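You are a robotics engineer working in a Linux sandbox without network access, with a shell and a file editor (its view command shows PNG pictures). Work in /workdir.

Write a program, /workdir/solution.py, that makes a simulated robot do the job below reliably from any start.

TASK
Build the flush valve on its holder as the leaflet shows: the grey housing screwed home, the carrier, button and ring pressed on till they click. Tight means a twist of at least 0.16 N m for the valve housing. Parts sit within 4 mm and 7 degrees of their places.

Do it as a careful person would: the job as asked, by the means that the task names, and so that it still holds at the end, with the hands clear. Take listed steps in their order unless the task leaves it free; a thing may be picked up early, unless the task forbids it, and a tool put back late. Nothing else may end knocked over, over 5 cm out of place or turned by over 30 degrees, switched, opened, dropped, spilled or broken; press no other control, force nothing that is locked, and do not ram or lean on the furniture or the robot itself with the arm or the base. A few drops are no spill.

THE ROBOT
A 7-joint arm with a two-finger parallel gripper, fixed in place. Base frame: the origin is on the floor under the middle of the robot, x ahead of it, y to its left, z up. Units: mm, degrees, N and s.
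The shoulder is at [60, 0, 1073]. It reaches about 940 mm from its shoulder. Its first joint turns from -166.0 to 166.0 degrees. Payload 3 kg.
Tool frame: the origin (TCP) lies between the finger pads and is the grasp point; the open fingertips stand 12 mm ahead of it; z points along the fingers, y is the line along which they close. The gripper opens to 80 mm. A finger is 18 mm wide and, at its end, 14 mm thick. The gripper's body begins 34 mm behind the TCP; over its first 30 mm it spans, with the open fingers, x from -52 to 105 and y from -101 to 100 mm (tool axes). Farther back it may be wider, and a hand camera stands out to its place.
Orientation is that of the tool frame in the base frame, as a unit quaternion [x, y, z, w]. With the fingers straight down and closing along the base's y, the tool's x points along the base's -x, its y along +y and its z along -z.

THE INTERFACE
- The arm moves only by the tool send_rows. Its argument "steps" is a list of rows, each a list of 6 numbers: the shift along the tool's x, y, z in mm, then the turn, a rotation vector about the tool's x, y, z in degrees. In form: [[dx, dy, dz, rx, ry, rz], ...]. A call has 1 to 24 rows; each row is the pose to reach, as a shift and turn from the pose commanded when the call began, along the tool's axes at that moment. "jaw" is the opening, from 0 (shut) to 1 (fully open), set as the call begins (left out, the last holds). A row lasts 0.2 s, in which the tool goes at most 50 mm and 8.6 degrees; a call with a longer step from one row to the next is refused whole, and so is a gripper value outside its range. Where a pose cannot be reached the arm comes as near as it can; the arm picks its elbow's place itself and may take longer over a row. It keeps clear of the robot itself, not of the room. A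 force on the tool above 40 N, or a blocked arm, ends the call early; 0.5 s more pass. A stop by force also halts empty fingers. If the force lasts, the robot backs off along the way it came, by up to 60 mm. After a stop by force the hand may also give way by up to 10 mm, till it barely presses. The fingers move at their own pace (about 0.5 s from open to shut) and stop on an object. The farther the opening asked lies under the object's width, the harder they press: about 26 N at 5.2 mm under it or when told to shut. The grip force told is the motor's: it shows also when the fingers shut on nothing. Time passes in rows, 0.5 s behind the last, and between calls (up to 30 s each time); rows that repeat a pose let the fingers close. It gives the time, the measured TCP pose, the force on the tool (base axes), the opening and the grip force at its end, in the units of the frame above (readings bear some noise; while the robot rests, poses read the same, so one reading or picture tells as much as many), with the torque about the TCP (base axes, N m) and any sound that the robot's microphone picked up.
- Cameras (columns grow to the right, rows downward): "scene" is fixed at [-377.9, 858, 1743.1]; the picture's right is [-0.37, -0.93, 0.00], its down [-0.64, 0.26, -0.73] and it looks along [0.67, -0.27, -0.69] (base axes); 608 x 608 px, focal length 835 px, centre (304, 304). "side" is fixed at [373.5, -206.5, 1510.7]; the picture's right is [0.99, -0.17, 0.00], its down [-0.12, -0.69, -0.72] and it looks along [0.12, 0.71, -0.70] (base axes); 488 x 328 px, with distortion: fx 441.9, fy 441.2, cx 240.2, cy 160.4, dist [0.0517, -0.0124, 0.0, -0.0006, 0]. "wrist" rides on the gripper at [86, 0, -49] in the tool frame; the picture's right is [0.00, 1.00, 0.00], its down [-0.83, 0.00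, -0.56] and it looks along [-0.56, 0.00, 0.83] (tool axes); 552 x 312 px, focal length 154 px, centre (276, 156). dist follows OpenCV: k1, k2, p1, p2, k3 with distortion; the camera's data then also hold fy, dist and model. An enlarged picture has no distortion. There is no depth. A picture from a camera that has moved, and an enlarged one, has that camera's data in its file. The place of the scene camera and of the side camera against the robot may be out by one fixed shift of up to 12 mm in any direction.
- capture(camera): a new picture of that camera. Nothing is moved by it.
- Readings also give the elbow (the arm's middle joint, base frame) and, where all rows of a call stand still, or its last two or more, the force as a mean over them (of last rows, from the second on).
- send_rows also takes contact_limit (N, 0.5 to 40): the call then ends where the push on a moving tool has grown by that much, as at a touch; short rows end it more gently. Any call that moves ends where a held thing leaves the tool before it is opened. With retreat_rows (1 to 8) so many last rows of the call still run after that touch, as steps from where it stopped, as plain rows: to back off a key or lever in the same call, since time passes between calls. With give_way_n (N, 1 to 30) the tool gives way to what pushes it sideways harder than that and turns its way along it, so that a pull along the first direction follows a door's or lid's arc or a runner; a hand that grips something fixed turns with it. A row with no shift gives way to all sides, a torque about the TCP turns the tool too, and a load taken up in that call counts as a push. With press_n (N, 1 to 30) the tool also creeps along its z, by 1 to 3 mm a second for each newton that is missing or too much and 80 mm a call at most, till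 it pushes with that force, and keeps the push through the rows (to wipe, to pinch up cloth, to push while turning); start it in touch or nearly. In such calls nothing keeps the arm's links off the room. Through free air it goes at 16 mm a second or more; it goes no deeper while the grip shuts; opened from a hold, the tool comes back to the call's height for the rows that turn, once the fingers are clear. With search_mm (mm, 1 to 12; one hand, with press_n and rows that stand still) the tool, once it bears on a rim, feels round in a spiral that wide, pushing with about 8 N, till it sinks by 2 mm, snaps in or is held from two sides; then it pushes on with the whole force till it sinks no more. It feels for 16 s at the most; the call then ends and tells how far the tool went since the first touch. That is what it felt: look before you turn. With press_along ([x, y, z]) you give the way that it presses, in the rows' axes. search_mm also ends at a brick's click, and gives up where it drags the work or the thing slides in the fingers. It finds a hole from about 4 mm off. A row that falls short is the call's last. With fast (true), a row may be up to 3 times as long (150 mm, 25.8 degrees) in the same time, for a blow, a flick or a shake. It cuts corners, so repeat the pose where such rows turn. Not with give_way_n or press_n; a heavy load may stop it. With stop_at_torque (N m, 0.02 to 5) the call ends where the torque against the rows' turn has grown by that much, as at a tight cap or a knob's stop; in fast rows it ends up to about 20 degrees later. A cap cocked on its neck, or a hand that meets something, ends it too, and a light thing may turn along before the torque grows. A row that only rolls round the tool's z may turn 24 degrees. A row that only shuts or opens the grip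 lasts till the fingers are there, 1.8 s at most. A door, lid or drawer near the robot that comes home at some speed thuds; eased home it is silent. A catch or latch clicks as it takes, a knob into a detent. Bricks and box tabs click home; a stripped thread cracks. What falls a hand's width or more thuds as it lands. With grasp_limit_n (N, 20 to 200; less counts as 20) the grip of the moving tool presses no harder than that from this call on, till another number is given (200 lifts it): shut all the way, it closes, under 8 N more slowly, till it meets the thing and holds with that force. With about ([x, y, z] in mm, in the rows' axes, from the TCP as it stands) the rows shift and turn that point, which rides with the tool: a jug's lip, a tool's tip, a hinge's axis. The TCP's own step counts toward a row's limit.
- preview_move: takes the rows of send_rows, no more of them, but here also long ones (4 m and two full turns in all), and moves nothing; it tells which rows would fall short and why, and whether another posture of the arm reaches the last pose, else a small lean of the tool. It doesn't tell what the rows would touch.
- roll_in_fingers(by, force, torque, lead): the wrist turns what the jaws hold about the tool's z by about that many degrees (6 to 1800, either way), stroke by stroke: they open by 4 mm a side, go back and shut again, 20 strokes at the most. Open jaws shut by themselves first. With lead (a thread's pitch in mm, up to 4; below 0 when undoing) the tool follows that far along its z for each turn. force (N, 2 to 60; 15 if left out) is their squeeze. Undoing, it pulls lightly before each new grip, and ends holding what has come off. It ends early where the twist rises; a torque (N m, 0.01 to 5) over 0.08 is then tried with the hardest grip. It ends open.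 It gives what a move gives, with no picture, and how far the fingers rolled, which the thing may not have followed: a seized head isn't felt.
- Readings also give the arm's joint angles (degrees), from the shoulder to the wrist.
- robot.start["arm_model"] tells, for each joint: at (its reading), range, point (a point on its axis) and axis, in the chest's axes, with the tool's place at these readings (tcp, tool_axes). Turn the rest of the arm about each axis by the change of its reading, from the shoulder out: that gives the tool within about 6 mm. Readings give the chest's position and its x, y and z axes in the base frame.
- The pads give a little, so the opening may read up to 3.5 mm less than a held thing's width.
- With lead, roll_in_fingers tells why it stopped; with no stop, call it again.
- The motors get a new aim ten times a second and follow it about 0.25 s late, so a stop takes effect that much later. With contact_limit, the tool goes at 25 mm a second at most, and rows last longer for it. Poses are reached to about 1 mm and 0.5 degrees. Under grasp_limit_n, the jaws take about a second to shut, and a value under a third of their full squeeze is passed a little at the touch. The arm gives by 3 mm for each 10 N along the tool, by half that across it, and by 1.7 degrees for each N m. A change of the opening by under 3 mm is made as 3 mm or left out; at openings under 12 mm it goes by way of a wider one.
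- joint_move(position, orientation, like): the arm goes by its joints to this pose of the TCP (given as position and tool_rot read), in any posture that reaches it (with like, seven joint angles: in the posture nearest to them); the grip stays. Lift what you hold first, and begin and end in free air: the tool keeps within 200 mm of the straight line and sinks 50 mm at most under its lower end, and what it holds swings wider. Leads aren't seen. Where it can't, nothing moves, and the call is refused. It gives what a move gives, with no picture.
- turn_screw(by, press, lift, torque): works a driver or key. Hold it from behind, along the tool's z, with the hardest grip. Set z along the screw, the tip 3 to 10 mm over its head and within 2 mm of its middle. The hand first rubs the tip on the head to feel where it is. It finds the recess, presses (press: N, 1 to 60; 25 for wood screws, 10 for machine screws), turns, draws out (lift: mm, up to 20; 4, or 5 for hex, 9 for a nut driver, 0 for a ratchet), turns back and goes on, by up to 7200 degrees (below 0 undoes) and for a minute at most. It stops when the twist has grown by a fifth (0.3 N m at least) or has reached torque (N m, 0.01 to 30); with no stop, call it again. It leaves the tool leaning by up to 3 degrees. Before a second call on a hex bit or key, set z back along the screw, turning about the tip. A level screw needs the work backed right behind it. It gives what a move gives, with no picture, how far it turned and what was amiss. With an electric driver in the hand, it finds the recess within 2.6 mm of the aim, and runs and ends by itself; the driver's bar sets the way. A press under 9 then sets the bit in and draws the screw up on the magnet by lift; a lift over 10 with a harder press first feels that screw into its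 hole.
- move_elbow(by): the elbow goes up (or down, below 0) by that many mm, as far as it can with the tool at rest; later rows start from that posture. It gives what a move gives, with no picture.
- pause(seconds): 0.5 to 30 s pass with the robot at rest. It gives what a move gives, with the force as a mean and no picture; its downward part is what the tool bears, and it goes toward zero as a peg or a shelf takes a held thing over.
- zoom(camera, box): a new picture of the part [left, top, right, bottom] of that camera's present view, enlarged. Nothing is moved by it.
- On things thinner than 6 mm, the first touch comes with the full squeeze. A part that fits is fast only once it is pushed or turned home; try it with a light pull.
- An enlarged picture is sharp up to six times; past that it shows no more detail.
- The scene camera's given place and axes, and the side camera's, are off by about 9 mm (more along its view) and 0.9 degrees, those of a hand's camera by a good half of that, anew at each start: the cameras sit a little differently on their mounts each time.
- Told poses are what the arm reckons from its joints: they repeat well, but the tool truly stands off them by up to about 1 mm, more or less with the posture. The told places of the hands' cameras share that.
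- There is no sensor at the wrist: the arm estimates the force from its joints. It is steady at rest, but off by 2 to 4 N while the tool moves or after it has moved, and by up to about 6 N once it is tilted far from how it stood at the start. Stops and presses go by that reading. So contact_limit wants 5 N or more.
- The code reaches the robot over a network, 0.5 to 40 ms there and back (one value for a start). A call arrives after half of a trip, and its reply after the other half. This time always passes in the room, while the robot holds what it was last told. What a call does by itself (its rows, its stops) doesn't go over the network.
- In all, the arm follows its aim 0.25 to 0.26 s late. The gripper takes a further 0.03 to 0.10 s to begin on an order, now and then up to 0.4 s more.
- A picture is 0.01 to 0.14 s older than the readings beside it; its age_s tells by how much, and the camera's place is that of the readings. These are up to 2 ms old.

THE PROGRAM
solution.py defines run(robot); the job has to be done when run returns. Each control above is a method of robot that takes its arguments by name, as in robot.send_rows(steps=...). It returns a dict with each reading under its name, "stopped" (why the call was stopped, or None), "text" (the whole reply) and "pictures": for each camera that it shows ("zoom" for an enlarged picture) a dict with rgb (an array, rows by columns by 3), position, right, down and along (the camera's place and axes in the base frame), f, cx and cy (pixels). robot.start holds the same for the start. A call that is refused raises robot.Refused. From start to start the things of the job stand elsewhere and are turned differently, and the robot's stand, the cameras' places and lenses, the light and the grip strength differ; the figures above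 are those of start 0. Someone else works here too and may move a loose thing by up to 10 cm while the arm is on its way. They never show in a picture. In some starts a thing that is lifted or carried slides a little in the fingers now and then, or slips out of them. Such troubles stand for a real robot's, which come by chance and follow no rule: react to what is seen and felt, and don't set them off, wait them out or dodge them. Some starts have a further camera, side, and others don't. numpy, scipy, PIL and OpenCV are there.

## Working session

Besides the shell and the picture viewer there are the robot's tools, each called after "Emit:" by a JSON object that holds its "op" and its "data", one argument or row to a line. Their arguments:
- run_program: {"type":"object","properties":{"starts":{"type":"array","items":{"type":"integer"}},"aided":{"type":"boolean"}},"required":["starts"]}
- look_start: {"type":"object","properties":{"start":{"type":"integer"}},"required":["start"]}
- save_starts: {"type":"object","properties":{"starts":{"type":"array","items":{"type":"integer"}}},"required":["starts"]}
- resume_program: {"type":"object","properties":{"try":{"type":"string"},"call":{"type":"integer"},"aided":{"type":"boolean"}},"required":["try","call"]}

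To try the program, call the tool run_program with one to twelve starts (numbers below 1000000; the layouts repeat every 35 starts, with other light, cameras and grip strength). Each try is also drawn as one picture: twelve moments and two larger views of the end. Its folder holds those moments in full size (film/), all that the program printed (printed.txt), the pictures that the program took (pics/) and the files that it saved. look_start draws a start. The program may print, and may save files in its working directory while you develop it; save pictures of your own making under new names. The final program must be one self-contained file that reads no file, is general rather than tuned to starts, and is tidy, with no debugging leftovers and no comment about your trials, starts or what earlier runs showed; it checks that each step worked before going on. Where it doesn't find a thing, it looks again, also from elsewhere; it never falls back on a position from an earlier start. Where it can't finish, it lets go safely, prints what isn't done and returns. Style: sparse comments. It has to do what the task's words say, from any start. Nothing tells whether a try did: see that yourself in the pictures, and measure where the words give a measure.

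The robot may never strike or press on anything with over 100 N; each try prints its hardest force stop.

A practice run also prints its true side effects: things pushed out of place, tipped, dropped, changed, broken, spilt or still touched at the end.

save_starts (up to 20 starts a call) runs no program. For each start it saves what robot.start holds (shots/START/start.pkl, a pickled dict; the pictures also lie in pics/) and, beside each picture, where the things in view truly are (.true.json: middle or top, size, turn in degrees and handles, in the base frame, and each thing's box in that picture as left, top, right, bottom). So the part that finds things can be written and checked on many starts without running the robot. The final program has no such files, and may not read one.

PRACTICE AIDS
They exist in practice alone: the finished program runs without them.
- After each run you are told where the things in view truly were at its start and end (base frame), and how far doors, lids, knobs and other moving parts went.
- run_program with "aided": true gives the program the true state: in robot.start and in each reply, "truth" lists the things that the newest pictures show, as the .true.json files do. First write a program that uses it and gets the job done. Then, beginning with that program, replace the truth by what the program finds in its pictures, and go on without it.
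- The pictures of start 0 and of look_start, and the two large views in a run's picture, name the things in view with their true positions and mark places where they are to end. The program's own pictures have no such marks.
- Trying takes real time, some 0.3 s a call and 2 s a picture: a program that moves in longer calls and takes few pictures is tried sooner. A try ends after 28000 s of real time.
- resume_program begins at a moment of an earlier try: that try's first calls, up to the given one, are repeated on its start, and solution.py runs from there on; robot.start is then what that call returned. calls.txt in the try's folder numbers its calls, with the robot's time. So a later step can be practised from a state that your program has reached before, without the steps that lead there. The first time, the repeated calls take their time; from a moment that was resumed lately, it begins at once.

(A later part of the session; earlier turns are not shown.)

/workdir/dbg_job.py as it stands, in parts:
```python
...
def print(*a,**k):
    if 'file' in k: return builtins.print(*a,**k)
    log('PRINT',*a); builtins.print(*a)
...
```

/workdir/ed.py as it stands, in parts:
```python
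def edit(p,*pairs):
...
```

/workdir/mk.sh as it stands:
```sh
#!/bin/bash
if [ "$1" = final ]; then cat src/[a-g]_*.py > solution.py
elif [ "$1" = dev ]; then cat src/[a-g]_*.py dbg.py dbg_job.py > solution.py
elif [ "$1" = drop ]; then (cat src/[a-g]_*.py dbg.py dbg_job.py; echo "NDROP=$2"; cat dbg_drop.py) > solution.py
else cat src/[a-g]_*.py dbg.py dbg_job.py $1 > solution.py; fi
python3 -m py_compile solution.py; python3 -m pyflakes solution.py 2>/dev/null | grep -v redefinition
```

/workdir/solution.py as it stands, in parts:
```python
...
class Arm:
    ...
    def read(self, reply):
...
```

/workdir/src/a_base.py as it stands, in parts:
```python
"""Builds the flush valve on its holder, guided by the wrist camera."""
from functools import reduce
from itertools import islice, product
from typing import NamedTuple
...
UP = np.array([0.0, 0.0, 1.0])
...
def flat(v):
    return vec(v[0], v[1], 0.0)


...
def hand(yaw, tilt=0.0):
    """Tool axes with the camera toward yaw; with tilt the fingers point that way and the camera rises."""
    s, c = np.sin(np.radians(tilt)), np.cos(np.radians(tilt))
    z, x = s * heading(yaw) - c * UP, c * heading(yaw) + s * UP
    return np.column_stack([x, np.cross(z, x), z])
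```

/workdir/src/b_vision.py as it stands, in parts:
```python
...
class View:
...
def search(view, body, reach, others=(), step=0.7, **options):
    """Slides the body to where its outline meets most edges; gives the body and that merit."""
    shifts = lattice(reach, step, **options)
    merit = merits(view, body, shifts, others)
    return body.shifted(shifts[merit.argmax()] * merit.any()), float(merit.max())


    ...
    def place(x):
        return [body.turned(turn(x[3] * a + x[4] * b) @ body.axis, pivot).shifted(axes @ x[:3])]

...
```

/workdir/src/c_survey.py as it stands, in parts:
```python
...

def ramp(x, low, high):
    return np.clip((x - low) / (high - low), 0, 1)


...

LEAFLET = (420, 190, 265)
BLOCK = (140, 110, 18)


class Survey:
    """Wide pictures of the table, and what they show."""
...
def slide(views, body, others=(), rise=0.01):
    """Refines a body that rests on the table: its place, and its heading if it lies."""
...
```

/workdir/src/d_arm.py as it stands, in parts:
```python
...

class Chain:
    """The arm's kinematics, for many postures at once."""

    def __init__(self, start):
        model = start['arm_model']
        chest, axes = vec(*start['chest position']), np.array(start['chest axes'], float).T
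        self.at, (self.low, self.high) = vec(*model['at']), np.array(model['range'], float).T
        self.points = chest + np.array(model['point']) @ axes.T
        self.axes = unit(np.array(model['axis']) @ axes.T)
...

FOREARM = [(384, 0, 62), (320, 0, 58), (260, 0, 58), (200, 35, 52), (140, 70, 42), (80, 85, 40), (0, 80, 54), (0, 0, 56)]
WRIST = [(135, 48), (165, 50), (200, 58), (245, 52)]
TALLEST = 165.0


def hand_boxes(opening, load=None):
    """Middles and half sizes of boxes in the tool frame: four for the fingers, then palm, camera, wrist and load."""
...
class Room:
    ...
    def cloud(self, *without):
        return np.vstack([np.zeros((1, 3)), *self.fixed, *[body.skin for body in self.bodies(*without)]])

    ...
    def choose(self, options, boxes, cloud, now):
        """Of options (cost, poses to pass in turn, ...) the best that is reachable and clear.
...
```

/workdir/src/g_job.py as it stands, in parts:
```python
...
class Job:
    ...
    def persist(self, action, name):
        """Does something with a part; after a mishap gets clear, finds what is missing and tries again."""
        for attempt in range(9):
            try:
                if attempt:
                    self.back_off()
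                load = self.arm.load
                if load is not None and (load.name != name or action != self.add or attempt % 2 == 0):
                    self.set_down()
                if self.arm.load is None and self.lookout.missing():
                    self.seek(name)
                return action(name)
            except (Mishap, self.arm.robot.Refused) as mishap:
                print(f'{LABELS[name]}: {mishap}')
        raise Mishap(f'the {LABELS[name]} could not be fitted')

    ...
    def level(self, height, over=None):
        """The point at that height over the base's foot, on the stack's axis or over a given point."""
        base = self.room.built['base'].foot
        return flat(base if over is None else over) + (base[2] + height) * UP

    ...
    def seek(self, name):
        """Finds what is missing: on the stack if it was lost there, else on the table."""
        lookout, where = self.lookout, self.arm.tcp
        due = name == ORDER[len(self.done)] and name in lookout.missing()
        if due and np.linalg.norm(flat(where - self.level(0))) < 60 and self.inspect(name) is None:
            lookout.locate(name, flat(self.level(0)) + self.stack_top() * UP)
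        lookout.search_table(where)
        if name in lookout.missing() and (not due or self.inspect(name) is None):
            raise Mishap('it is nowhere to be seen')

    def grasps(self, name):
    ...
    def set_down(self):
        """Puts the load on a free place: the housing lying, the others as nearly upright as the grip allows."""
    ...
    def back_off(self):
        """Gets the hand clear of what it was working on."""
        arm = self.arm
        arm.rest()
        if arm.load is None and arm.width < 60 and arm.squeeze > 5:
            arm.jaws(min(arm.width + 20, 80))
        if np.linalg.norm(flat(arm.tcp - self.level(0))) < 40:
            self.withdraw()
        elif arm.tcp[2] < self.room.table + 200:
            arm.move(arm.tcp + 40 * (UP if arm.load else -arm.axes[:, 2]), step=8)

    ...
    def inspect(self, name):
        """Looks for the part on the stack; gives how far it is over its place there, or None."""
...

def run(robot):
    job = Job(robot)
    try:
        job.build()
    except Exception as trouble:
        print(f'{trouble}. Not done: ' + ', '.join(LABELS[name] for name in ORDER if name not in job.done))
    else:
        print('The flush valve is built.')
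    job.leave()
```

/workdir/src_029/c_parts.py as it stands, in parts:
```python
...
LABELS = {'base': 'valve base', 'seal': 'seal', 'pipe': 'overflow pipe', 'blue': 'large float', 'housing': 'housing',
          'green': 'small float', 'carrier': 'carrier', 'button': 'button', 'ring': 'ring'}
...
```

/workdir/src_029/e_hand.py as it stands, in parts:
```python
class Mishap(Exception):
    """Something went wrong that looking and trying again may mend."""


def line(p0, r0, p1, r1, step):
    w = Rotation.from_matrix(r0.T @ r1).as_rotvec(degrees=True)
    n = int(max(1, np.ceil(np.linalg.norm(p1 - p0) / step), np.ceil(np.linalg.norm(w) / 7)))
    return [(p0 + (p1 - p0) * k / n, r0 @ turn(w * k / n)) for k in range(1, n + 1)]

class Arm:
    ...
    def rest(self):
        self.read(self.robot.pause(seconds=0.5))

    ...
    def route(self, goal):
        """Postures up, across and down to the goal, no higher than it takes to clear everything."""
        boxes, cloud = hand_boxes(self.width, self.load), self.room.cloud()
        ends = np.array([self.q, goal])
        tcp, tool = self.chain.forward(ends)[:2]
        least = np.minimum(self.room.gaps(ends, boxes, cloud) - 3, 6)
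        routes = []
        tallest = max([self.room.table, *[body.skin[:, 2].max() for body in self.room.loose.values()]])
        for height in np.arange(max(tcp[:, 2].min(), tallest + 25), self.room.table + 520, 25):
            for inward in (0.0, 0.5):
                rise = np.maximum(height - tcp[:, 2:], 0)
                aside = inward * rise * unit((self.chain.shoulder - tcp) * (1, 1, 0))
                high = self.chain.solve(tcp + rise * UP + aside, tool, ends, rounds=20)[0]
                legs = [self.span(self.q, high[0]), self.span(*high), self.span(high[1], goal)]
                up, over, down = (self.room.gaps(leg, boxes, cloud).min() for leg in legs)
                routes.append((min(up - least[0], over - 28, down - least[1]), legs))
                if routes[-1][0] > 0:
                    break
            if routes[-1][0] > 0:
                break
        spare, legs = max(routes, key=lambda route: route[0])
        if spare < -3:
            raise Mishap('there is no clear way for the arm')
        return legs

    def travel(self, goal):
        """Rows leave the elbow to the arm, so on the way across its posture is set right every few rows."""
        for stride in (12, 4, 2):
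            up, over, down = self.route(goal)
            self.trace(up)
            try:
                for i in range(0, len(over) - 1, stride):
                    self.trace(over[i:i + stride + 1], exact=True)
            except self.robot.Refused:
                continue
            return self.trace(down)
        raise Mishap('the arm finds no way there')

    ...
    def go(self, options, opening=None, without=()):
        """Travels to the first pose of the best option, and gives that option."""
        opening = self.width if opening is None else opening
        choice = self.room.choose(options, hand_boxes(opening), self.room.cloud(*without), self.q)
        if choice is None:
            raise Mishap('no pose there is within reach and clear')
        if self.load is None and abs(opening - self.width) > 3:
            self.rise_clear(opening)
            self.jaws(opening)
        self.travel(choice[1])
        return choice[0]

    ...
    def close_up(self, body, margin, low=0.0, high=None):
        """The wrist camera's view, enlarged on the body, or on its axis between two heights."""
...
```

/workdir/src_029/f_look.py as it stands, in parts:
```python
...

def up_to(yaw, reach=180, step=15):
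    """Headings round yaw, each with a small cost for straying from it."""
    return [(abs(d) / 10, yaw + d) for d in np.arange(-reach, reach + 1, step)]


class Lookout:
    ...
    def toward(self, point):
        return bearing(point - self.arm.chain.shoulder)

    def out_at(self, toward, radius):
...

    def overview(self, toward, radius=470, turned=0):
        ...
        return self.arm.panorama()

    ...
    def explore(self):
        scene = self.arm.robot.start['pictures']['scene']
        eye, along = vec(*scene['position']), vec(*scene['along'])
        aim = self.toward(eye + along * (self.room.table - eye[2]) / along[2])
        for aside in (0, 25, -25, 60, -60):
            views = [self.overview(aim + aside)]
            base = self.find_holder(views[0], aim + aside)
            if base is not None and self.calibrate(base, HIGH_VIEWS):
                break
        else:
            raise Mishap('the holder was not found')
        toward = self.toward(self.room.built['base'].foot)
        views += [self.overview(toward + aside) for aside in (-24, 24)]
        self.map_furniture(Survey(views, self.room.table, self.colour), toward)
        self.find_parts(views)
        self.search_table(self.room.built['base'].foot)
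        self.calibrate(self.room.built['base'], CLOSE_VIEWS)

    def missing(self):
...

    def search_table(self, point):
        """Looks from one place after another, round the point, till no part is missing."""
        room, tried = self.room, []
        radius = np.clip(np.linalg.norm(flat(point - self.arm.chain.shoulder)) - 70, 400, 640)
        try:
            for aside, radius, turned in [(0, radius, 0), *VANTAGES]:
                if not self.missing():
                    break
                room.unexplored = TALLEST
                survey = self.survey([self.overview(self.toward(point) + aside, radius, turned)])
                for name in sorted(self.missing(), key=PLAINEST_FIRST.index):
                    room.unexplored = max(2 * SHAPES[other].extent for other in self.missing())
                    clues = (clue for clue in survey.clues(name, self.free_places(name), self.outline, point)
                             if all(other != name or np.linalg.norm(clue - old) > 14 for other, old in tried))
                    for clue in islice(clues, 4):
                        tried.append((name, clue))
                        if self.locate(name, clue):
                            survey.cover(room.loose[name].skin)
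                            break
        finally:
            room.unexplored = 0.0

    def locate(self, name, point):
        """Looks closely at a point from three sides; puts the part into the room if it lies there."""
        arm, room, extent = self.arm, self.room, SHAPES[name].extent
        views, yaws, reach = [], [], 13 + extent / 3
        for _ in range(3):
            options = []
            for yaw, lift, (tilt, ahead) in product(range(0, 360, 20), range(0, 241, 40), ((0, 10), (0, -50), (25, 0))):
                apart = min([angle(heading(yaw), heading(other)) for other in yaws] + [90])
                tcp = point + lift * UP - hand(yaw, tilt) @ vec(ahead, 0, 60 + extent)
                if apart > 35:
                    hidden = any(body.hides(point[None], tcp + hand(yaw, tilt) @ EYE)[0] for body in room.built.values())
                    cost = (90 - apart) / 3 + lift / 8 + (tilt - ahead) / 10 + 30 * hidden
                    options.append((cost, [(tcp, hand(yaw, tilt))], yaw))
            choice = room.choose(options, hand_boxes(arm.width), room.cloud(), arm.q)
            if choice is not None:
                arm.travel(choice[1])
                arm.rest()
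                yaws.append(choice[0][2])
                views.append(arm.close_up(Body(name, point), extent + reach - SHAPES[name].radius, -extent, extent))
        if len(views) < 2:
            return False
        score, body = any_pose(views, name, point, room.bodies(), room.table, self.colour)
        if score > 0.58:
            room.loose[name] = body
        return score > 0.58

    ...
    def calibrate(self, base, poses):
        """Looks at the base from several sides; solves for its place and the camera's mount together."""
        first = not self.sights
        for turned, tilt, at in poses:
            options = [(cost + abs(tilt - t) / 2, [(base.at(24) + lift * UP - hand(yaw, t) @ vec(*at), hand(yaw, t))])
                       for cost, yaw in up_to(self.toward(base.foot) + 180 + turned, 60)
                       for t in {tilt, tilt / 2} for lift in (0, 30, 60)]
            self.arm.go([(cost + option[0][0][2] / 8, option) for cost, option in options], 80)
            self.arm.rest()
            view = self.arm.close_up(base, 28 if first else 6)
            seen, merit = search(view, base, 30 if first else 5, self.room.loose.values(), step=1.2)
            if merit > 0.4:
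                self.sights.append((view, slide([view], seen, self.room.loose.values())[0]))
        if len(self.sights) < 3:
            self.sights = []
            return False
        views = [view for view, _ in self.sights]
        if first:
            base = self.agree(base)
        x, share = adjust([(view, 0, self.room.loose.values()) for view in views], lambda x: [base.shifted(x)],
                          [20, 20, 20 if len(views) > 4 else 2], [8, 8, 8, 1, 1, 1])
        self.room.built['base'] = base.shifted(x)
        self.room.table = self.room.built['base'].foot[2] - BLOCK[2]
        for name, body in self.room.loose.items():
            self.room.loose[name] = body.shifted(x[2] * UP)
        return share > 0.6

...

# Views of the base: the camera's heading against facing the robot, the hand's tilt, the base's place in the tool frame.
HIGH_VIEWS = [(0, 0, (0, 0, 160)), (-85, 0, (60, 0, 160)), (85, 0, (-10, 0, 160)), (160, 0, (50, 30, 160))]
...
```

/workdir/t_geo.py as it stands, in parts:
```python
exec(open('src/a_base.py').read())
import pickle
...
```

```bash
cd /workdir; grep -n -E "button|left the tool|thud" runs/031_start89/log.txt | cut -c1-230 | head -32
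```

```text
2:[88s 78r #84] explore mount [-1.49 -4.32 10.17 -0.06  0.44  0.18] base [332.45 473.94 758.24] {'blue': [198.0, 414.0], 'green': [368.0, 261.0], 'seal': [204.0, 657.0], 'housing': [482.0, 177.0], 'pipe': [-7.0, 747.0], 'carrier':
3:[104s 93r #93] sight button [457.88 419.35 748.94] moved [-0.81 -0.83 -0.  ] 0.98
4:[109s 95r #97] sight button [457.73 419.47 748.94] moved [-0.15  0.13  0.  ] 0.99
5:[116s 102r #106] check_load button [-0.46  0.02 14.44] [  0.3    0.11 -57.3 ] 0.98 w 22.2
6:[116s 102r #106] grasp button direct True w 22.2 ff 30.0 tilt 0 [ 37.1  31.8   8.9 119.9  -9.5  29.3 -83.4]
7:[126s 114r #112] check_load button [-0.58  0.05 16.12] [  0.47  -0.06 -57.3 ] 0.97 w 21.8
77:[818s 864r #684] sight button [649.68 125.61 748.94] moved [0.38 0.49 0.  ] 0.98
78:[822s 867r #688] sight button [649.24 125.57 748.94] moved [-0.44 -0.04  0.  ] 0.98
79:[830s 873r #697] check_load button [ 0.54 -0.03 15.03] [  0.19   0.22 -57.3 ] 1.0 w 22.2
80:[830s 873r #697] grasp button direct True w 22.2 ff 30.6 tilt 0 [  14.6   34.1   -2.4  114.6    2.6   31.6 -136.3]
81:[835s 878r #700]    ! send_rows [459.7, 412.0, 953.6] [28.3, 13.1, 18.2, 120.9, -6.1, 46.4, -151.6] stopped in row 6: the held thing left the tool; the commanded pose is now the measured one {'heard': 'thud'}
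82:[835s 878r #700] PRINT button: the button slipped out of the fingers
83:[873s 924r #734] locate button [536.9  428.25 748.29] True (3, 0.88, array([532.98, 427.3 , 748.75]), array([-0., -0., -1.]))
84:[873s 924r #734] search_table [] {'button': ([533.0, 427.0, 749.0], [-0.0, -0.0, -1.0])}
85:[902s 937r #740] sight button [532.91 427.48 748.75] moved [-0.07  0.18  0.  ] 1.0
86:[906s 941r #744] sight button [532.78 427.75 748.75] moved [-0.14  0.27  0.  ] 0.98
87:[914s 947r #753] check_load button [2.48 0.06 7.32] [22.21 -0.86 52.81] 0.98 w 22.0
88:[914s 947r #753] grasp button direct False w 22.0 ff 30.1 tilt 24 [  34.9   37.5    4.1  107.7   37.7   36.5 -110. ]
89:[921s 954r #756]    ! joint_move [557.9, 223.5, 831.5] [36.1, 40.7, 0.4, 99.2, -37.0, 82.9, -52.1] the held thing left the tool; the commanded pose is now the measured one {}
90:[921s 954r #756] PRINT button: the button slipped out of the fingers
91:[922s 954r #757]    ! pause [557.8, 223.5, 831.3] [36.2, 40.7, 0.4, 99.2, -37.0, 82.9, -52.1]  {'heard': 'thud, thud'}
92:[954s 996r #789] locate button [392.9  416.25 748.29] False (3, 0.23, array([393.72, 409.76, 753.24]), array([ 0.55, -0.6 , -0.59]))
93:[1007s 1041r #809] locate button [420.9  464.25 748.29] False (3, 0.31, array([417.65, 478.77, 756.83]), array([-0.74, -0.66, -0.11]))
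94:[1007s 1044r #809] locate button [844.9  520.25 748.29] False (3, 0.31, array([417.65, 478.77, 756.83]), array([-0.74, -0.66, -0.11]))
95:[1058s 1093r #827] locate button [344.9  388.25 748.29] False (3, 0.19, array([359.47, 393.64, 751.33]), array([ 0.46, -0.46, -0.76]))
96:[1094s 1113r #840] locate button [820.9  512.25 748.29] False (3, 0.19, array([359.47, 393.64, 751.33]), array([ 0.46, -0.46, -0.76]))
97:[1094s 1116r #840] locate button [860.9  528.25 748.29] False (3, 0.19, array([359.47, 393.64, 751.33]), array([ 0.46, -0.46, -0.76]))
98:[1094s 1119r #840] locate button [796.9  580.25 748.29] False (3, 0.19, array([359.47, 393.64, 751.33]), array([ 0.46, -0.46, -0.76]))
99:[1135s 1168r #862] locate button [368.9  504.25 748.29] False (3, 0.32, array([362.07, 510.71, 750.63]), array([-0.7 , -0.71, -0.1 ]))
100:[1197s 1225r #891] locate button [272.9  528.25 748.29] False (3, 0.36, array([276.05, 529.42, 751.19]), array([ 0.77, -0.64, -0.07]))
101:[1252s 1280r #911] locate button [380.9  456.25 748.29] False (3, 0.22, array([396.12, 445.88, 752.43]), array([-0.71,  0.69, -0.15]))
102:[1300s 1323r #929] locate button [520.9  268.25 748.29] False (3, 0.0, array([538.65, 286.15, 747.54]), array([ 0.,  0., -1.]))
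```

View /workdir/runs/031_start89/film.png

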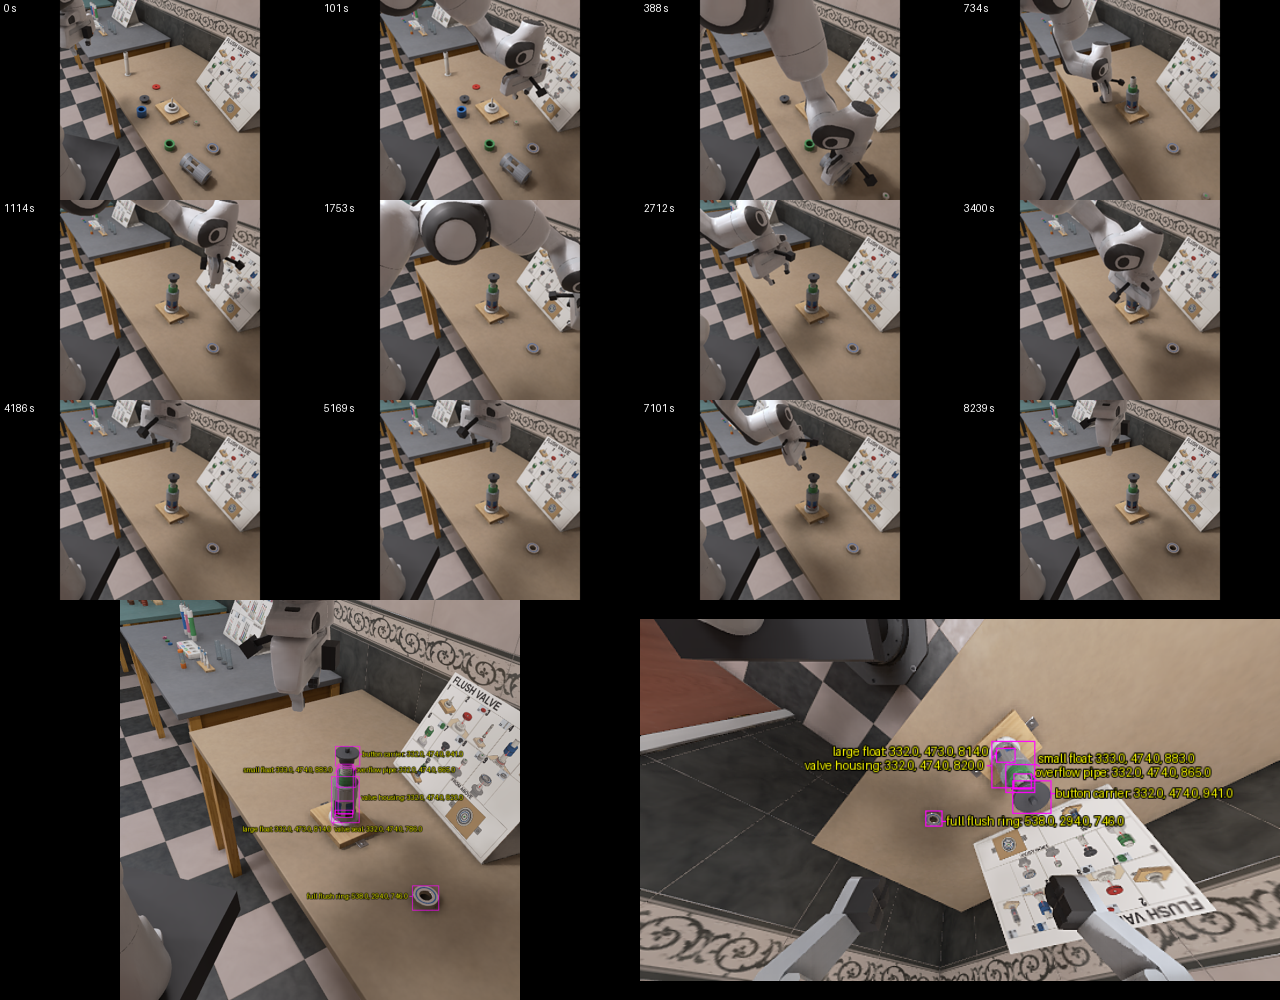

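```bash
cd /workdir && python3 - <<'E'
from ed import edit
edit('src/e_hand.py',
('''may mend."""

''','''may mend."""


class DeadEnd(Exception):
    """The job cannot go on."""

'''))
edit('src/f_look.py',("raise Mishap('the holder was not found')","raise DeadEnd('the holder was not found')"))
edit('src/g_job.py',
("raise Mishap(f'the {LABELS[name]} could not be fitted')","raise DeadEnd(f'the {LABELS[name]} could not be fitted')"),
("""        lookout.search_table(where)
        if name in lookout.missing() and (not due or self.inspect(name) is None):
            raise Mishap('it is nowhere to be seen')
""","""        for point in (where, self.level(0)):
            lookout.search_table(point)
            if name not in lookout.missing() or due and self.inspect(name) is not None:
                return
        raise DeadEnd(f'the {LABELS[name]} is nowhere to be seen')
"""),
("        if np.linalg.norm(flat(arm.tcp - self.level(0))) < 40:","        if self.room.built and np.linalg.norm(flat(arm.tcp - self.level(0))) < 40:"),
(('''        try:
            self.back_off()
            if self.arm.load is not None:''','''

def run('''),'''        for _ in range(3):
            try:
                self.back_off()
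                if self.arm.load is not None:
                    self.set_down()
                tcp = self.lookout.out_at(self.lookout.toward(self.arm.tcp), 430) + 380 * UP
                self.arm.go([(0, [(tcp, hand(yaw))]) for yaw in range(0, 360, 30)], 80)
                return
            except (Mishap, self.arm.robot.Refused) as mishap:
                print(f'while leaving: {mishap}')
'''))
E
sed -n '/    def build/,/    def add/p' src/g_job.py; tail -28 src/g_job.py; grep -h -E "housing_height" runs/031_start70/log.txt | tail -5; grep -h "stopped in\|torque" runs/031_start70/log.txt | cut -c1-260 | tail -5
```

```text
    def build(self):
        self.lookout.explore()
        for name in ORDER[2:]:
            self.persist(self.bring_out, name)
        for name in ORDER:
            self.persist(self.add, name)
            self.done.append(name)

    def persist(self, action, name):
        """Does something with a part; after a mishap gets clear, finds what is missing and tries again."""
        for attempt in range(9):
            try:
                if attempt:
                    self.back_off()
                load = self.arm.load
                if load is not None and (load.name != name or action != self.add or attempt % 2 == 0):
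                    self.set_down()
                if self.arm.load is None and self.lookout.missing():
                    self.seek(name)
                return action(name)
            except (Mishap, self.arm.robot.Refused) as mishap:
                print(f'{LABELS[name]}: {mishap}')
        raise DeadEnd(f'the {LABELS[name]} could not be fitted')

    def add(self, name):
        view = self.arm.close_up(home, 6, low=50, high=116)
        seen = max((search(view, home.shifted(h * UP), 1.5, others) for h in range(0, 14)), key=lambda pair: pair[1])[0]
        seen, share = fit([view], seen, others, shift=(0.3, 0.3, 3))
        return seen.foot[2] - home.foot[2] if share > 0.5 else np.inf

    def leave(self):
        """Puts down what is held and takes the hand well clear."""
        for _ in range(3):
            try:
                self.back_off()
                if self.arm.load is not None:
                    self.set_down()
                tcp = self.lookout.out_at(self.lookout.toward(self.arm.tcp), 430) + 380 * UP
                self.arm.go([(0, [(tcp, hand(yaw))]) for yaw in range(0, 360, 30)], 80)
                return
            except (Mishap, self.arm.robot.Refused) as mishap:
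                print(f'while leaving: {mishap}')


def run(robot):
    job = Job(robot)
    try:
        job.build()
    except Exception as trouble:
        print(f'{trouble}. Not done: ' + ', '.join(LABELS[name] for name in ORDER if name not in job.done))
    else:
        print('The flush valve is built.')
    job.leave()
[596s 615r #503] housing_height 1.25 1.0
[611s 626r #514] housing_height 0.98 0.98
[627s 639r #525] housing_height 0.98 0.95
[638s 648r #536] housing_height 0.75 0.99
[648s 655r #547] housing_height 0.82 0.96
[635s 646r #532]    ! send_rows [436.4, 509.4, 848.2] [74.5, 44.1, -3.9, 111.1, -102.1, 81.6, -23.6] stopped in row 8: the torque grew by the amount asked; the commanded pose is now the measured one {}
[645s 653r #543]    ! send_rows [436.8, 508.3, 849.1] [74.6, 39.1, -7.8, 121.4, -124.7, 74.5, -13.1] stopped in row 3: the torque grew by the amount asked; the commanded pose is now the measured one {}
```

```bash
cd /workdir && python3 - <<'E'
from ed import edit
edit('src/a_base.py',("from functools import reduce\n","from contextlib import suppress\nfrom functools import reduce\n"))
edit('src/e_hand.py',
('''class DeadEnd(''','''class NoWay(Mishap):
    """The arm cannot get to a place."""


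class DeadEnd('''),
("raise Mishap('there is no clear way","raise NoWay('there is no clear way"),
("raise Mishap('the arm finds no way","raise NoWay('the arm finds no way"),
("raise Mishap('no pose there","raise NoWay('no pose there"))
edit('src/f_look.py',
("""                survey = self.survey([self.overview(self.toward(point) + aside, radius, turned)])
""","""                try:
                    survey = self.survey([self.overview(self.toward(point) + aside, radius, turned)])
                except NoWay:
                    continue
"""),
("""            choice = room.choose(options, hand_boxes(arm.width), room.cloud(), arm.q)
            if choice is not None:
                arm.travel(choice[1])
                arm.rest()
                yaws.append(choice[0][2])
""","""            with suppress(NoWay):
                yaws.append(arm.go(options)[2])
                arm.rest()
"""),
("""            self.arm.go([(cost + option[0][0][2] / 8, option) for cost, option in options], 80)
            self.arm.rest()
            view = self.arm.close_up(base, 28 if first else 6)
            seen, merit = search(view, base, 30 if first else 5, self.room.loose.values(), step=1.2)
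            if merit > 0.4:
                self.sights.append((view, slide([view], seen, self.room.loose.values())[0]))
""","""            with suppress(NoWay):
                self.arm.go([(cost + option[0][0][2] / 8, option) for cost, option in options], 80)
                self.arm.rest()
                view = self.arm.close_up(base, 28 if first else 6)
                seen, merit = search(view, base, 30 if first else 5, self.room.loose.values(), step=1.2)
                if merit > 0.4:
                    self.sights.append((view, slide([view], seen, self.room.loose.values())[0]))
"""))
E
./mk.sh dev
grep -h -o "'heard': '[^']*'" runs/0{29,30,31}*/log.txt | sort | uniq -c
for d in runs/0{29,30,31}_*; do echo -n "$(basename $d) tq=$(grep -c 'torque grew' $d/log.txt) n=$(grep -c housing_height $d/log.txt) h=$(grep housing_height $d/log.txt | tail -1 | awk '{print $5}') snaps=$(grep -c snap $d/log.txt); "; done
```

```text
     67 'heard': 'snap'
      7 'heard': 'thud'
      1 'heard': 'thud, thud'
      1 'heard': 'thud, thud, thud'
029_start16 tq=2 n=13 h=0.36 snaps=3; 029_start17 tq=2 n=13 h=-0.13 snaps=3; 029_start19 tq=2 n=13 h=0.69 snaps=0; 029_start3 tq=2 n=17 h=0.48 snaps=3; 029_start4 tq=2 n=13 h=0.28 snaps=3; 029_start45 tq=2 n=13 h=0.92 snaps=3; 029_start47 tq=2 n=14 h=0.65 snaps=3; 029_start49 tq=4 n=15 h=0.96 snaps=3; 030_start70 tq=0 n=0 h= snaps=0; 030_start71 tq=2 n=13 h=0.6 snaps=3; 030_start72 tq=2 n=13 h=0.67 snaps=3; 030_start75 tq=2 n=13 h=0.93 snaps=3; 030_start76 tq=2 n=13 h=0.94 snaps=3; 030_start77 tq=2 n=13 h=0.44 snaps=3; 030_start78 tq=0 n=0 h= snaps=0; 030_start79 tq=2 n=13 h=0.41 snaps=3; 030_start83 tq=4 n=15 h=0.67 snaps=3; 030_start85 tq=2 n=13 h=0.47 snaps=3; 030_start88 tq=0 n=0 h= snaps=0; 030_start89 tq=0 n=0 h= snaps=0; 031_start70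 tq=2 n=13 h=0.82 snaps=3; 031_start73 tq=2 n=17 h=1.04 snaps=3; 031_start74 tq=2 n=13 h=0.54 snaps=3; 031_start78 tq=4 n=13 h=0.41 snaps=3; 031_start80 tq=2 n=13 h=0.47 snaps=3; 031_start81 tq=2 n=13 h=0.48 snaps=3; 031_start88 tq=5 n=14 h=0.8 snaps=3; 031_start89 tq=2 n=13 h=0.88 snaps=1; 
```

```bash
cd /workdir && for d in 031_start88 030_start83 031_start78; do echo $d; grep -E "housing_height|torque grew" runs/$d/log.txt | sed -E 's/.*housing_height ([-0-9.]+).*/\1/; s/.*stopped in (row [0-9]+).*/[\1]/' | tr '\n' ' '; echo; done
```

```text
031_start88
4.75 4.3 [row 15] 4.1 3.64 3.35 2.86 2.42 2.22 1.61 [row 11] 1.51 [row 17] 1.0 0.69 [row 3] 0.66 [row 4] 0.8 
030_start83
13.13 4.23 3.59 3.41 3.2 2.7 1.96 1.81 1.32 1.18 0.83 [row 9] 0.32 [row 11] 0.78 [row 4] 0.73 [row 3] 0.67 
031_start78
4.47 4.02 [row 17] 3.33 3.26 [row 18] 2.92 2.44 2.07 1.72 1.36 0.97 0.44 [row 8] 0.08 [row 3] 0.41 
```

Emit:
{"op": "run_program", "data": {
  "starts": [109,110,117,118,120,121,122,124],
  "aided": true
}}

```text
start 109: the program ran to its end; ended at 1003 s after 848 calls; force stops 0; side effects: none; picture: runs/032_start109/film.png
truly, at the start (base frame, mm): valve seal middle [306.0, 707.0, 744.0], turned 142.0 degrees; overflow pipe middle [216.0, 651.0, 815.0], turned 82.0 degrees; large float middle [153.0, 837.0, 760.0], turned 168.0 degrees; small float middle [440.0, 588.0, 753.0], turned 91.0 degrees; valve housing middle [410.0, 267.0, 769.0], turned -5.0 degrees; button carrier middle [31.0, 707.0, 757.0], turned -15.0 degrees; half flush button middle [272.0, 397.0, 749.0], turned -159.0 degrees; full flush ring middle [464.0, 434.0, 746.0], turned 144.0 degrees
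truly, at the end (base frame, mm): valve seal middle [297.0, 510.0, 786.0], turned 88.0 degrees; overflow pipe middle [297.0, 509.0, 865.0], turned 51.0 degrees; large float middle [298.0, 510.0, 814.0], turned -156.0 degrees; small float middle [297.0, 510.0, 883.0], turned 53.0 degrees; valve housing middle [297.0, 509.0, 820.0], turned -148.0 degrees; button carrier middle [297.0, 509.0, 941.0], turned -61.0 degrees; half flush button middle [297.0, 509.0, 956.0], turned 158.0 degrees; full flush ring middle [297.0, 509.0, 954.0], turned 173.0 degrees
button: it is not where it was
The flush valve is built.

start 110: the program ran to its end; ended at 999 s after 844 calls; force stops 0; side effects: none; picture: runs/032_start110/film.png
truly, at the start (base frame, mm): valve seal middle [777.0, 282.0, 744.0], turned 153.0 degrees; overflow pipe middle [805.0, -119.0, 815.0], turned 177.0 degrees; large float middle [719.0, 187.0, 760.0], turned 89.0 degrees; small float middle [553.0, -297.0, 753.0], turned 126.0 degrees; valve housing middle [807.0, 36.0, 769.0], turned -63.0 degrees; button carrier middle [626.0, 276.0, 757.0], turned -42.0 degrees; half flush button middle [769.0, -45.0, 749.0], turned -106.0 degrees; full flush ring middle [622.0, -145.0, 746.0], turned 4.0 degrees
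truly, at the end (base frame, mm): valve seal middle [671.0, 0.0, 786.0], turned 86.0 degrees; overflow pipe middle [670.0, 0.0, 865.0], turned 170.0 degrees; large float middle [669.0, 1.0, 814.0], turned 137.0 degrees; small float middle [671.0, -1.0, 883.0], turned 140.0 degrees; valve housing middle [670.0, 0.0, 820.0], turned 164.0 degrees; button carrier middle [670.0, 0.0, 941.0], turned -83.0 degrees; half flush button middle [670.0, 0.0, 956.0], turned -113.0 degrees; full flush ring middle [670.0, 0.0, 954.0], turned 4.0 degrees
large float: the large float is not where it was
The flush valve is built.

start 117: the program ran to its end; ended at 1005 s after 836 calls; force stops 0; side effects: none; picture: runs/032_start117/film.png
truly, at the start (base frame, mm): valve seal middle [421.0, 655.0, 744.0], turned 140.0 degrees; overflow pipe middle [544.0, 646.0, 815.0], turned -143.0 degrees; large float middle [447.0, 397.0, 760.0], turned -97.0 degrees; small float middle [620.0, 551.0, 753.0], turned -66.0 degrees; valve housing middle [766.0, 478.0, 769.0], turned 149.0 degrees; button carrier middle [326.0, 601.0, 757.0], turned -167.0 degrees; half flush button middle [511.0, 310.0, 749.0], turned -1.0 degrees; full flush ring middle [646.0, 289.0, 746.0], turned -59.0 degrees
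truly, at the end (base frame, mm): valve seal middle [545.0, 474.0, 786.0], turned 109.0 degrees; overflow pipe middle [544.0, 474.0, 865.0], turned -123.0 degrees; large float middle [545.0, 474.0, 814.0], turned -67.0 degrees; small float middle [544.0, 474.0, 883.0], turned -36.0 degrees; valve housing middle [544.0, 474.0, 820.0], turned 59.0 degrees; button carrier middle [544.0, 474.0, 941.0], turned -173.0 degrees; half flush button middle [544.0, 474.0, 956.0], turned -21.0 degrees; full flush ring middle [544.0, 474.0, 954.0], turned -40.0 degrees
The flush valve is built.

start 118: the program ran to its end; ended at 878 s after 750 calls; force stops 1, the hardest at 40 N; side effects: none; picture: runs/032_start118/film.png
truly, at the start (base frame, mm): valve seal middle [149.0, 587.0, 744.0], turned -5.0 degrees; overflow pipe middle [131.0, 756.0, 815.0], turned -22.0 degrees; large float middle [230.0, 680.0, 760.0], turned 110.0 degrees; small float middle [338.0, 336.0, 753.0], turned -54.0 degrees; valve housing middle [620.0, 441.0, 769.0], turned -28.0 degrees; button carrier middle [368.0, 696.0, 757.0], turned 75.0 degrees; half flush button middle [467.0, 636.0, 749.0], turned 166.0 degrees; full flush ring middle [539.0, 264.0, 746.0], turned -9.0 degrees
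truly, at the end (base frame, mm): valve seal middle [332.0, 544.0, 786.0], turned -56.0 degrees; overflow pipe middle [332.0, 545.0, 865.0], turned -48.0 degrees; large float middle [333.0, 545.0, 814.0], turned 94.0 degrees; small float middle [332.0, 545.0, 883.0], turned -111.0 degrees; valve housing middle [332.0, 544.0, 820.0], turned -103.0 degrees; button carrier middle [332.0, 545.0, 941.0], turned 38.0 degrees; half flush button middle [332.0, 545.0, 956.0], turned 132.0 degrees; full flush ring middle [332.0, 545.0, 954.0], turned 7.0 degrees
The flush valve is built.

start 120: the program ran to its end; ended at 899 s after 766 calls; force stops 0; side effects: none; picture: runs/032_start120/film.png
truly, at the start (base frame, mm): valve seal middle [236.0, 759.0, 744.0], turned 133.0 degrees; overflow pipe middle [303.0, 599.0, 815.0], turned -112.0 degrees; large float middle [368.0, 712.0, 760.0], turned 153.0 degrees; small float middle [591.0, 283.0, 753.0], turned 72.0 degrees; valve housing middle [688.0, 473.0, 769.0], turned -40.0 degrees; button carrier middle [385.0, 449.0, 757.0], turned 130.0 degrees; half flush button middle [597.0, 395.0, 749.0], turned 24.0 degrees; full flush ring middle [791.0, 334.0, 746.0], turned -72.0 degrees
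truly, at the end (base frame, mm): valve seal middle [509.0, 510.0, 786.0], turned 131.0 degrees; overflow pipe middle [509.0, 510.0, 865.0], turned -123.0 degrees; large float middle [509.0, 509.0, 814.0], turned 89.0 degrees; small float middle [509.0, 509.0, 883.0], turned 89.0 degrees; valve housing middle [509.0, 509.0, 820.0], turned -128.0 degrees; button carrier middle [509.0, 510.0, 941.0], turned 146.0 degrees; half flush button middle [509.0, 510.0, 956.0], turned 33.0 degrees; full flush ring middle [509.0, 510.0, 954.0], turned -27.0 degrees
The flush valve is built.

start 121: the program ran to its end; ended at 1019 s after 875 calls; force stops 0; side effects: none; picture: runs/032_start121/film.png
truly, at the start (base frame, mm): valve seal middle [466.0, 402.0, 744.0], turned 112.0 degrees; overflow pipe middle [370.0, 707.0, 815.0], turned 51.0 degrees; large float middle [251.0, 814.0, 760.0], turned 154.0 degrees; small float middle [652.0, 265.0, 753.0], turned -25.0 degrees; valve housing middle [543.0, 587.0, 769.0], turned -69.0 degrees; button carrier middle [253.0, 606.0, 757.0], turned 64.0 degrees; half flush button middle [271.0, 469.0, 749.0], turned 28.0 degrees; full flush ring middle [349.0, 335.0, 746.0], turned -83.0 degrees
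truly, at the end (base frame, mm): valve seal middle [368.0, 510.0, 786.0], turned 113.0 degrees; overflow pipe middle [368.0, 509.0, 865.0], turned 56.0 degrees; large float middle [368.0, 509.0, 814.0], turned -127.0 degrees; small float middle [368.0, 509.0, 883.0], turned 11.0 degrees; valve housing middle [368.0, 509.0, 820.0], turned -120.0 degrees; button carrier middle [368.0, 509.0, 941.0], turned 36.0 degrees; half flush button middle [368.0, 509.0, 956.0], turned -29.0 degrees; full flush ring middle [368.0, 509.0, 954.0], turned -87.0 degrees
large float: the large float slipped out of the fingers
housing: it does not go on
The flush valve is built.

start 122: the program ran to its end; ended at 891 s after 758 calls; force stops 0; side effects: none; picture: runs/032_start122/film.png
truly, at the start (base frame, mm): valve seal middle [355.0, 252.0, 744.0], turned 22.0 degrees; overflow pipe middle [357.0, 568.0, 815.0], turned 38.0 degrees; large float middle [156.0, 585.0, 760.0], turned 45.0 degrees; small float middle [394.0, 623.0, 753.0], turned -118.0 degrees; valve housing middle [502.0, 499.0, 769.0], turned -158.0 degrees; button carrier middle [246.0, 538.0, 757.0], turned 88.0 degrees; half flush button middle [536.0, 324.0, 749.0], turned -58.0 degrees; full flush ring middle [653.0, 243.0, 746.0], turned 120.0 degrees
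truly, at the end (base frame, mm): valve seal middle [368.0, 439.0, 786.0], turned 57.0 degrees; overflow pipe middle [367.0, 439.0, 865.0], turned 3.0 degrees; large float middle [368.0, 439.0, 814.0], turned -1.0 degrees; small float middle [368.0, 438.0, 883.0], turned -149.0 degrees; valve housing middle [368.0, 438.0, 820.0], turned -126.0 degrees; button carrier middle [367.0, 439.0, 941.0], turned 55.0 degrees; half flush button middle [367.0, 439.0, 956.0], turned -49.0 degrees; full flush ring middle [367.0, 439.0, 954.0], turned 168.0 degrees
ring: the ring slipped out of the fingers
The flush valve is built.

start 124: the program ran to its end; ended at 891 s after 755 calls; force stops 0; side effects: none; picture: runs/032_start124/film.png
truly, at the start (base frame, mm): valve seal middle [204.0, 655.0, 744.0], turned -11.0 degrees; overflow pipe middle [-6.0, 746.0, 815.0], turned -175.0 degrees; large float middle [198.0, 414.0, 760.0], turned 144.0 degrees; small float middle [367.0, 261.0, 753.0], turned -89.0 degrees; valve housing middle [480.0, 175.0, 769.0], turned 57.0 degrees; button carrier middle [179.0, 517.0, 757.0], turned -133.0 degrees; half flush button middle [458.0, 419.0, 749.0], turned 67.0 degrees; full flush ring middle [538.0, 294.0, 746.0], turned 158.0 degrees; flush valve leaflet middle [614.0, 645.0, 873.0], turned -58.0 degrees
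truly, at the end (base frame, mm): valve seal middle [333.0, 474.0, 786.0], turned -11.0 degrees; overflow pipe middle [332.0, 474.0, 865.0], turned 180.0 degrees; large float middle [332.0, 474.0, 814.0], turned 135.0 degrees; small float middle [333.0, 474.0, 883.0], turned -38.0 degrees; valve housing middle [332.0, 474.0, 820.0], turned 96.0 degrees; button carrier middle [332.0, 474.0, 941.0], turned -134.0 degrees; half flush button middle [332.0, 474.0, 956.0], turned 110.0 degrees; full flush ring middle [332.0, 474.0, 954.0], turned -144.0 degrees
The flush valve is built.
```

```bash
cd /workdir && grep -n -B3 -A3 "force on the tool\|above 40\|by force" runs/032_start118/log.txt | cut -c1-330 | head -30; grep -n "   ! " runs/032_start118/log.txt | cut -c1-240; echo; grep -n -B7 -A9 "does not go on" runs/032_start121/log.txt | cut -c1-330; grep -n -A4 "slipped" runs/032_start12[12]/log.txt | cut -c1-220
```

```text
16-[169s 144r #153] aim base [-0.03 -0.01 70.  ] 0.9
17-[222s 196r #202] lower 829.8:1 828.7:1 826.7:2 825.6:2 823.5:2 822.7:3 822.5:6 821.8:7 821.4:10 821.0:11 819.8:12 819.0:12 817.9:14 816.2:13 815.3:13 813.4:12 812.4:12 810.0:12 808.8:13 807.5:13 806.0:13 804.5:14 802.9:13 801.0:14 799.9:13 798.5:13 797.2:14 795.2:14 793.4:13 791.7:13 790.5:13 788.5:14 786.8:14 786.6:14 784.9:
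18-[227s 199r #206] inspect seal 0.08824161904192351 1.0 [-0.11 -0.62 24.  ]
19:[254s 226r #227]    ! send_rows [332.3, 543.2, 801.6] [70.0, 34.2, -6.5, 113.6, 6.3, 32.7, 13.6] stopped in row 1: the force on the tool passed its limit at 40 N (the readings are from after the stop); the commanded pose is now {}
20-[255s 227r #228] lower 793.7:3 791.6:3 790.6:3 789.5:5 789.4:8 789.4:12 789.3:14 789.3:16 789.3:19 789.2:21 789.4:25 789.4:28 789.6:6 790.6:2 drift [0.4 1.3] F [ 0.9  -0.62  1.6 ]
21-[257s 228r #229] press ('seal', np.float64(0.08824161904192351), 29) 0.36 0
22-[264s 233r #237] sight pipe [131.65 755.59 814.24] moved [-0.08 -0.52  0.  ] 0.99
19:[254s 226r #227]    ! send_rows [332.3, 543.2, 801.6] [70.0, 34.2, -6.5, 113.6, 6.3, 32.7, 13.6] stopped in row 1: the force on the tool passed its limit at 40 N (the readings are from after the stop); the commanded pose is now {}
55:[630s 518r #519]    ! send_rows [332.7, 543.2, 847.6] [28.7, 49.4, 16.5, 104.3, 77.7, 82.8, 29.1] stopped in row 8: the torque grew by the amount asked; the commanded pose is now the measured one {}
57:[639s 524r #528]    ! send_rows [333.8, 543.0, 847.2] [30.9, 57.5, 15.5, 88.2, 62.0, 94.9, 37.1] stopped in row 3: the torque grew by the amount asked; the commanded pose is now the measured one {}
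73:[748s 635r #627]    ! send_rows [333.1, 544.4, 960.1] [60.7, 17.6, 2.7, 112.2, -0.3, 50.3, 48.3]  {'heard': 'snap'}
82:[806s 712r #683]    ! send_rows [333.2, 545.1, 962.0] [62.0, 17.5, 1.3, 112.0, 0.3, 50.6, 78.1]  {'heard': 'snap'}
91:[867s 778r #740]    ! send_rows [333.6, 545.1, 962.1] [59.2, 17.6, 4.5, 112.0, -1.9, 50.6, 64.3]  {'heard': 'snap'}

52-[469s 401r #421] inspect blue 0.19753407006760426 0.98 [-1.05 -0.03 36.  ]
53-[484s 409r #432] sight housing [542.42 586.86 768.61] moved [-1.17  1.19  0.  ] 0.79
54-[490s 412r #436] sight housing [542.41 586.41 768.61] moved [-0.01 -0.45  0.  ] 0.97
55-[498s 418r #445] check_load housing [-66.57  -0.46  -0.72] [57.3   0.51 -0.14] 0.99 w 57.8
56-[498s 418r #445] grasp housing direct True w 57.8 ff 42.7 tilt 14 [ 55.   60.5  -2.1  61.7 -10.7  65.9  37.8]
57-[508s 430r #452] check_load housing [-66.19  -0.5   -1.52] [57.29  0.53  0.57] 0.94 w 57.8
58-[533s 459r #470] lower 837.7:4 837.7:2 drift [-0.3  0.1] F [ 0.42 -3.13  1.74]
59:[533s 459r #470] PRINT housing: it does not go on
60-[540s 470r #476] check_load housing [-66.13  -0.55  -1.74] [57.29  0.56  0.69] 0.97 w 57.8
61-[607s 543r #530] lower 835.6:-1 834.4:-1 832.9:-2 831.2:-2 829.6:-1 827.9:-1 826.6:-1 825.3:-1 823.9:-2 822.2:-2 820.6:-1 819.1:-2 818.0:-1 816.4:-1 814.7:-1 813.5:-0 811.8:-1 810.7:-0 809.1:-1 807.1:-1 806.0:-2 804.5:-1 802.8:-3 801.3:-2 799.9:-0 798.6:-0 797.2:-0 795.5:-0 793.4:-0 792.3:0 790.9:-1 789.3:-1 787.7:-0 786.2:-0
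62-[618s 549r #538] housing_height 4.77 0.92
63-[633s 559r #549] housing_height 3.91 0.84
64-[650s 570r #560] housing_height 3.95 0.91
65-[666s 581r #571] housing_height 3.45 0.97
66-[681s 592r #582] housing_height 3.02 0.96
67-[696s 604r #592] housing_height 2.87 0.91
68-[711s 615r #601] housing_height 2.32 0.89
runs/032_start121/log.txt:42:[383s 335r #343] PRINT large float: the large float slipped out of the fingers
runs/032_start121/log.txt-43-[413s 357r #374] locate blue [625.99 308.   759.61] True (3, 0.94, array([625.16, 308.78, 759.79]), array([-0.,  0.,  1.]))
runs/032_start121/log.txt-44-[413s 357r #374] search_table [] {'housing': ([544.0, 586.0, 769.0], [-0.9, -0.3, 0.0])}
runs/032_start121/log.txt-45-[423s 362r #381] sight blue [625.09 308.68 759.79] moved [-0.07 -0.1  -0.  ] 0.94
runs/032_start121/log.txt-46-[428s 364r #385] sight blue [625.1  308.66 759.79] moved [ 0.01 -0.02  0.  ] 0.87
--
runs/032_start122/log.txt:81:[780s 772r #665] PRINT ring: the ring slipped out of the fingers
runs/032_start122/log.txt-82-[812s 807r #697] locate ring [654.13 242.74 746.36] True (3, 0.94, array([654.  , 242.42, 746.42]), array([ 0., -0.,  1.]))
runs/032_start122/log.txt-83-[812s 807r #697] search_table [] {}
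runs/032_start122/log.txt-84-[833s 814r #702] sight ring [654.23 242.35 746.42] moved [ 0.23 -0.07  0.  ] 0.99
runs/032_start122/log.txt-85-[838s 816r #706] sight ring [654.25 242.15 746.42] moved [ 0.02 -0.19  0.  ] 1.0
```

```bash
cd /workdir && python3 - <<'E'
from ed import edit
balls='''FOREARM = [(384, 0, 62), (320, 0, 58), (260, 0, 58), (200, 35, 52), (140, 70, 42), (80, 85, 40), (0, 80, 54), (0, 0, 56)]
WRIST = [(135, 48), (165, 50), (200, 58), (245, 52)]
TALLEST = 165.0


'''
edit('src/d_arm.py',(balls,''),
("class Chain:","# Balls that cover the arm: how far back along the link, how far out to its side (forearm only), radius.\n"+balls+"class Chain:"))
sizes='''LEAFLET = (420, 190, 265)
BLOCK = (140, 110, 18)


'''
edit('src/c_survey.py',(sizes,''),
("def ramp(","# Width, depth and height of the leaflet's board and of the holder's block.\n"+sizes+"def ramp("))
s=open('src/f_look.py').read()
i=s.index('# Views of the base:'); consts=s[i:]; s=s[:i].rstrip('\n')+'\n'
s=s.replace('def up_to(',consts+'\n\ndef up_to(')
open('src/f_look.py','w').write(s)
E
./mk.sh final; python3 - <<'E'
import re,ast
s=open('/workdir/solution.py').read()
print(len(s.splitlines()),'lines; longest',max(map(len,s.splitlines())), 'triple blank:',[s[:m.start()].count('\n') for m in re.finditer(r'\n\n\n\n',s)])
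t=ast.parse(s)
defs=[n.name for n in ast.walk(t) if isinstance(n,(ast.FunctionDef,ast.ClassDef))]+[x.id for n in t.body if isinstance(n,ast.Assign) for x in n.targets if isinstance(x,ast.Name)]
print('unused:',[d for d in defs if len(re.findall(r'\b'+d+r'\b',s))<2])
E
grep -n -E "open\(|pickle|truth|imwrite|\.save|start [0-9]|trial|debug|TODO" solution.py; grep -n "print(" solution.py; grep -n "^ *#\|  # " solution.py | cut -c1-150; python3 -m pycodestyle --max-line-length=125 solution.py 2>/dev/null | head
```

```text
1793 lines; longest 125 triple blank: [364]
unused: ['run']
1416:                print(f'{LABELS[name]}: {mishap}')
1782:                print(f'while leaving: {mishap}')
1790:        print(f'{trouble}. Not done: ' + ', '.join(LABELS[name] for name in ORDER if name not in job.done))
1792:        print('The flush valve is built.')
66:# ---------------------------------------------------------------- shapes
182:# ---------------------------------------------------------------- pictures
405:# ---------------------------------------------------------------- finding things
407:# Width, depth and height of the leaflet's board and of the holder's block.
696:# ---------------------------------------------------------------- the arm
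698:# Balls that cover the arm: how far back along the link, how far out to its side (forearm only), radius.
1042:# ---------------------------------------------------------------- knowing the table
1044:# Views of the base: the camera's heading against facing the robot, the hand's tilt, the base's place in the tool frame.
1047:# Further overviews: degrees aside, distance from the shoulder, the camera's heading against facing the robot.
1270:# ---------------------------------------------------------------- the job
1273:    tip: float      # the fingertips' height over the part's foot, in the grip
1274:    width: float    # the part's width there
1275:    onto: str       # the built part that it is aimed at
1276:    entry: float    # its foot's height over the base's foot where it meets the stack
1277:    home: float     # and where it ends
1278:    bite: float     # how far it has to be on before it may be let go
1279:    push: float     # N, in the grip
1280:    face: float     # the height of the face that fingertips can press on
1281:    spread: float   # their opening for that
1295:GIVE = 0.3          # mm per N along the tool
1437:    # -------- taking a part
1590:    # -------- putting it on
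1671:    # -------- seating it
```

```bash
cd /workdir && python3 - <<'E'
s=open('src/b_vision.py').read().rstrip('\n')+'\n'; open('src/b_vision.py','w').write(s)
s=open('src/c_parts.py').read().lstrip('\n'); open('src/c_parts.py','w').write('\n\n# ---------------------------------------------------------------- the parts\n\n'+s)
E
./mk.sh final; python3 -c "
import re;s=open('/workdir/solution.py').read();print([s[:m.start()].count('\n') for m in re.finditer(r'\n\n\n\n',s)])
import runpy;print('run' in runpy.run_path('/workdir/solution.py'))"; md5sum solution.py; cp solution.py final_v1.py
```

```text
[]
True
71c194feafa0e528c87b6c9102b332f7  solution.py
```

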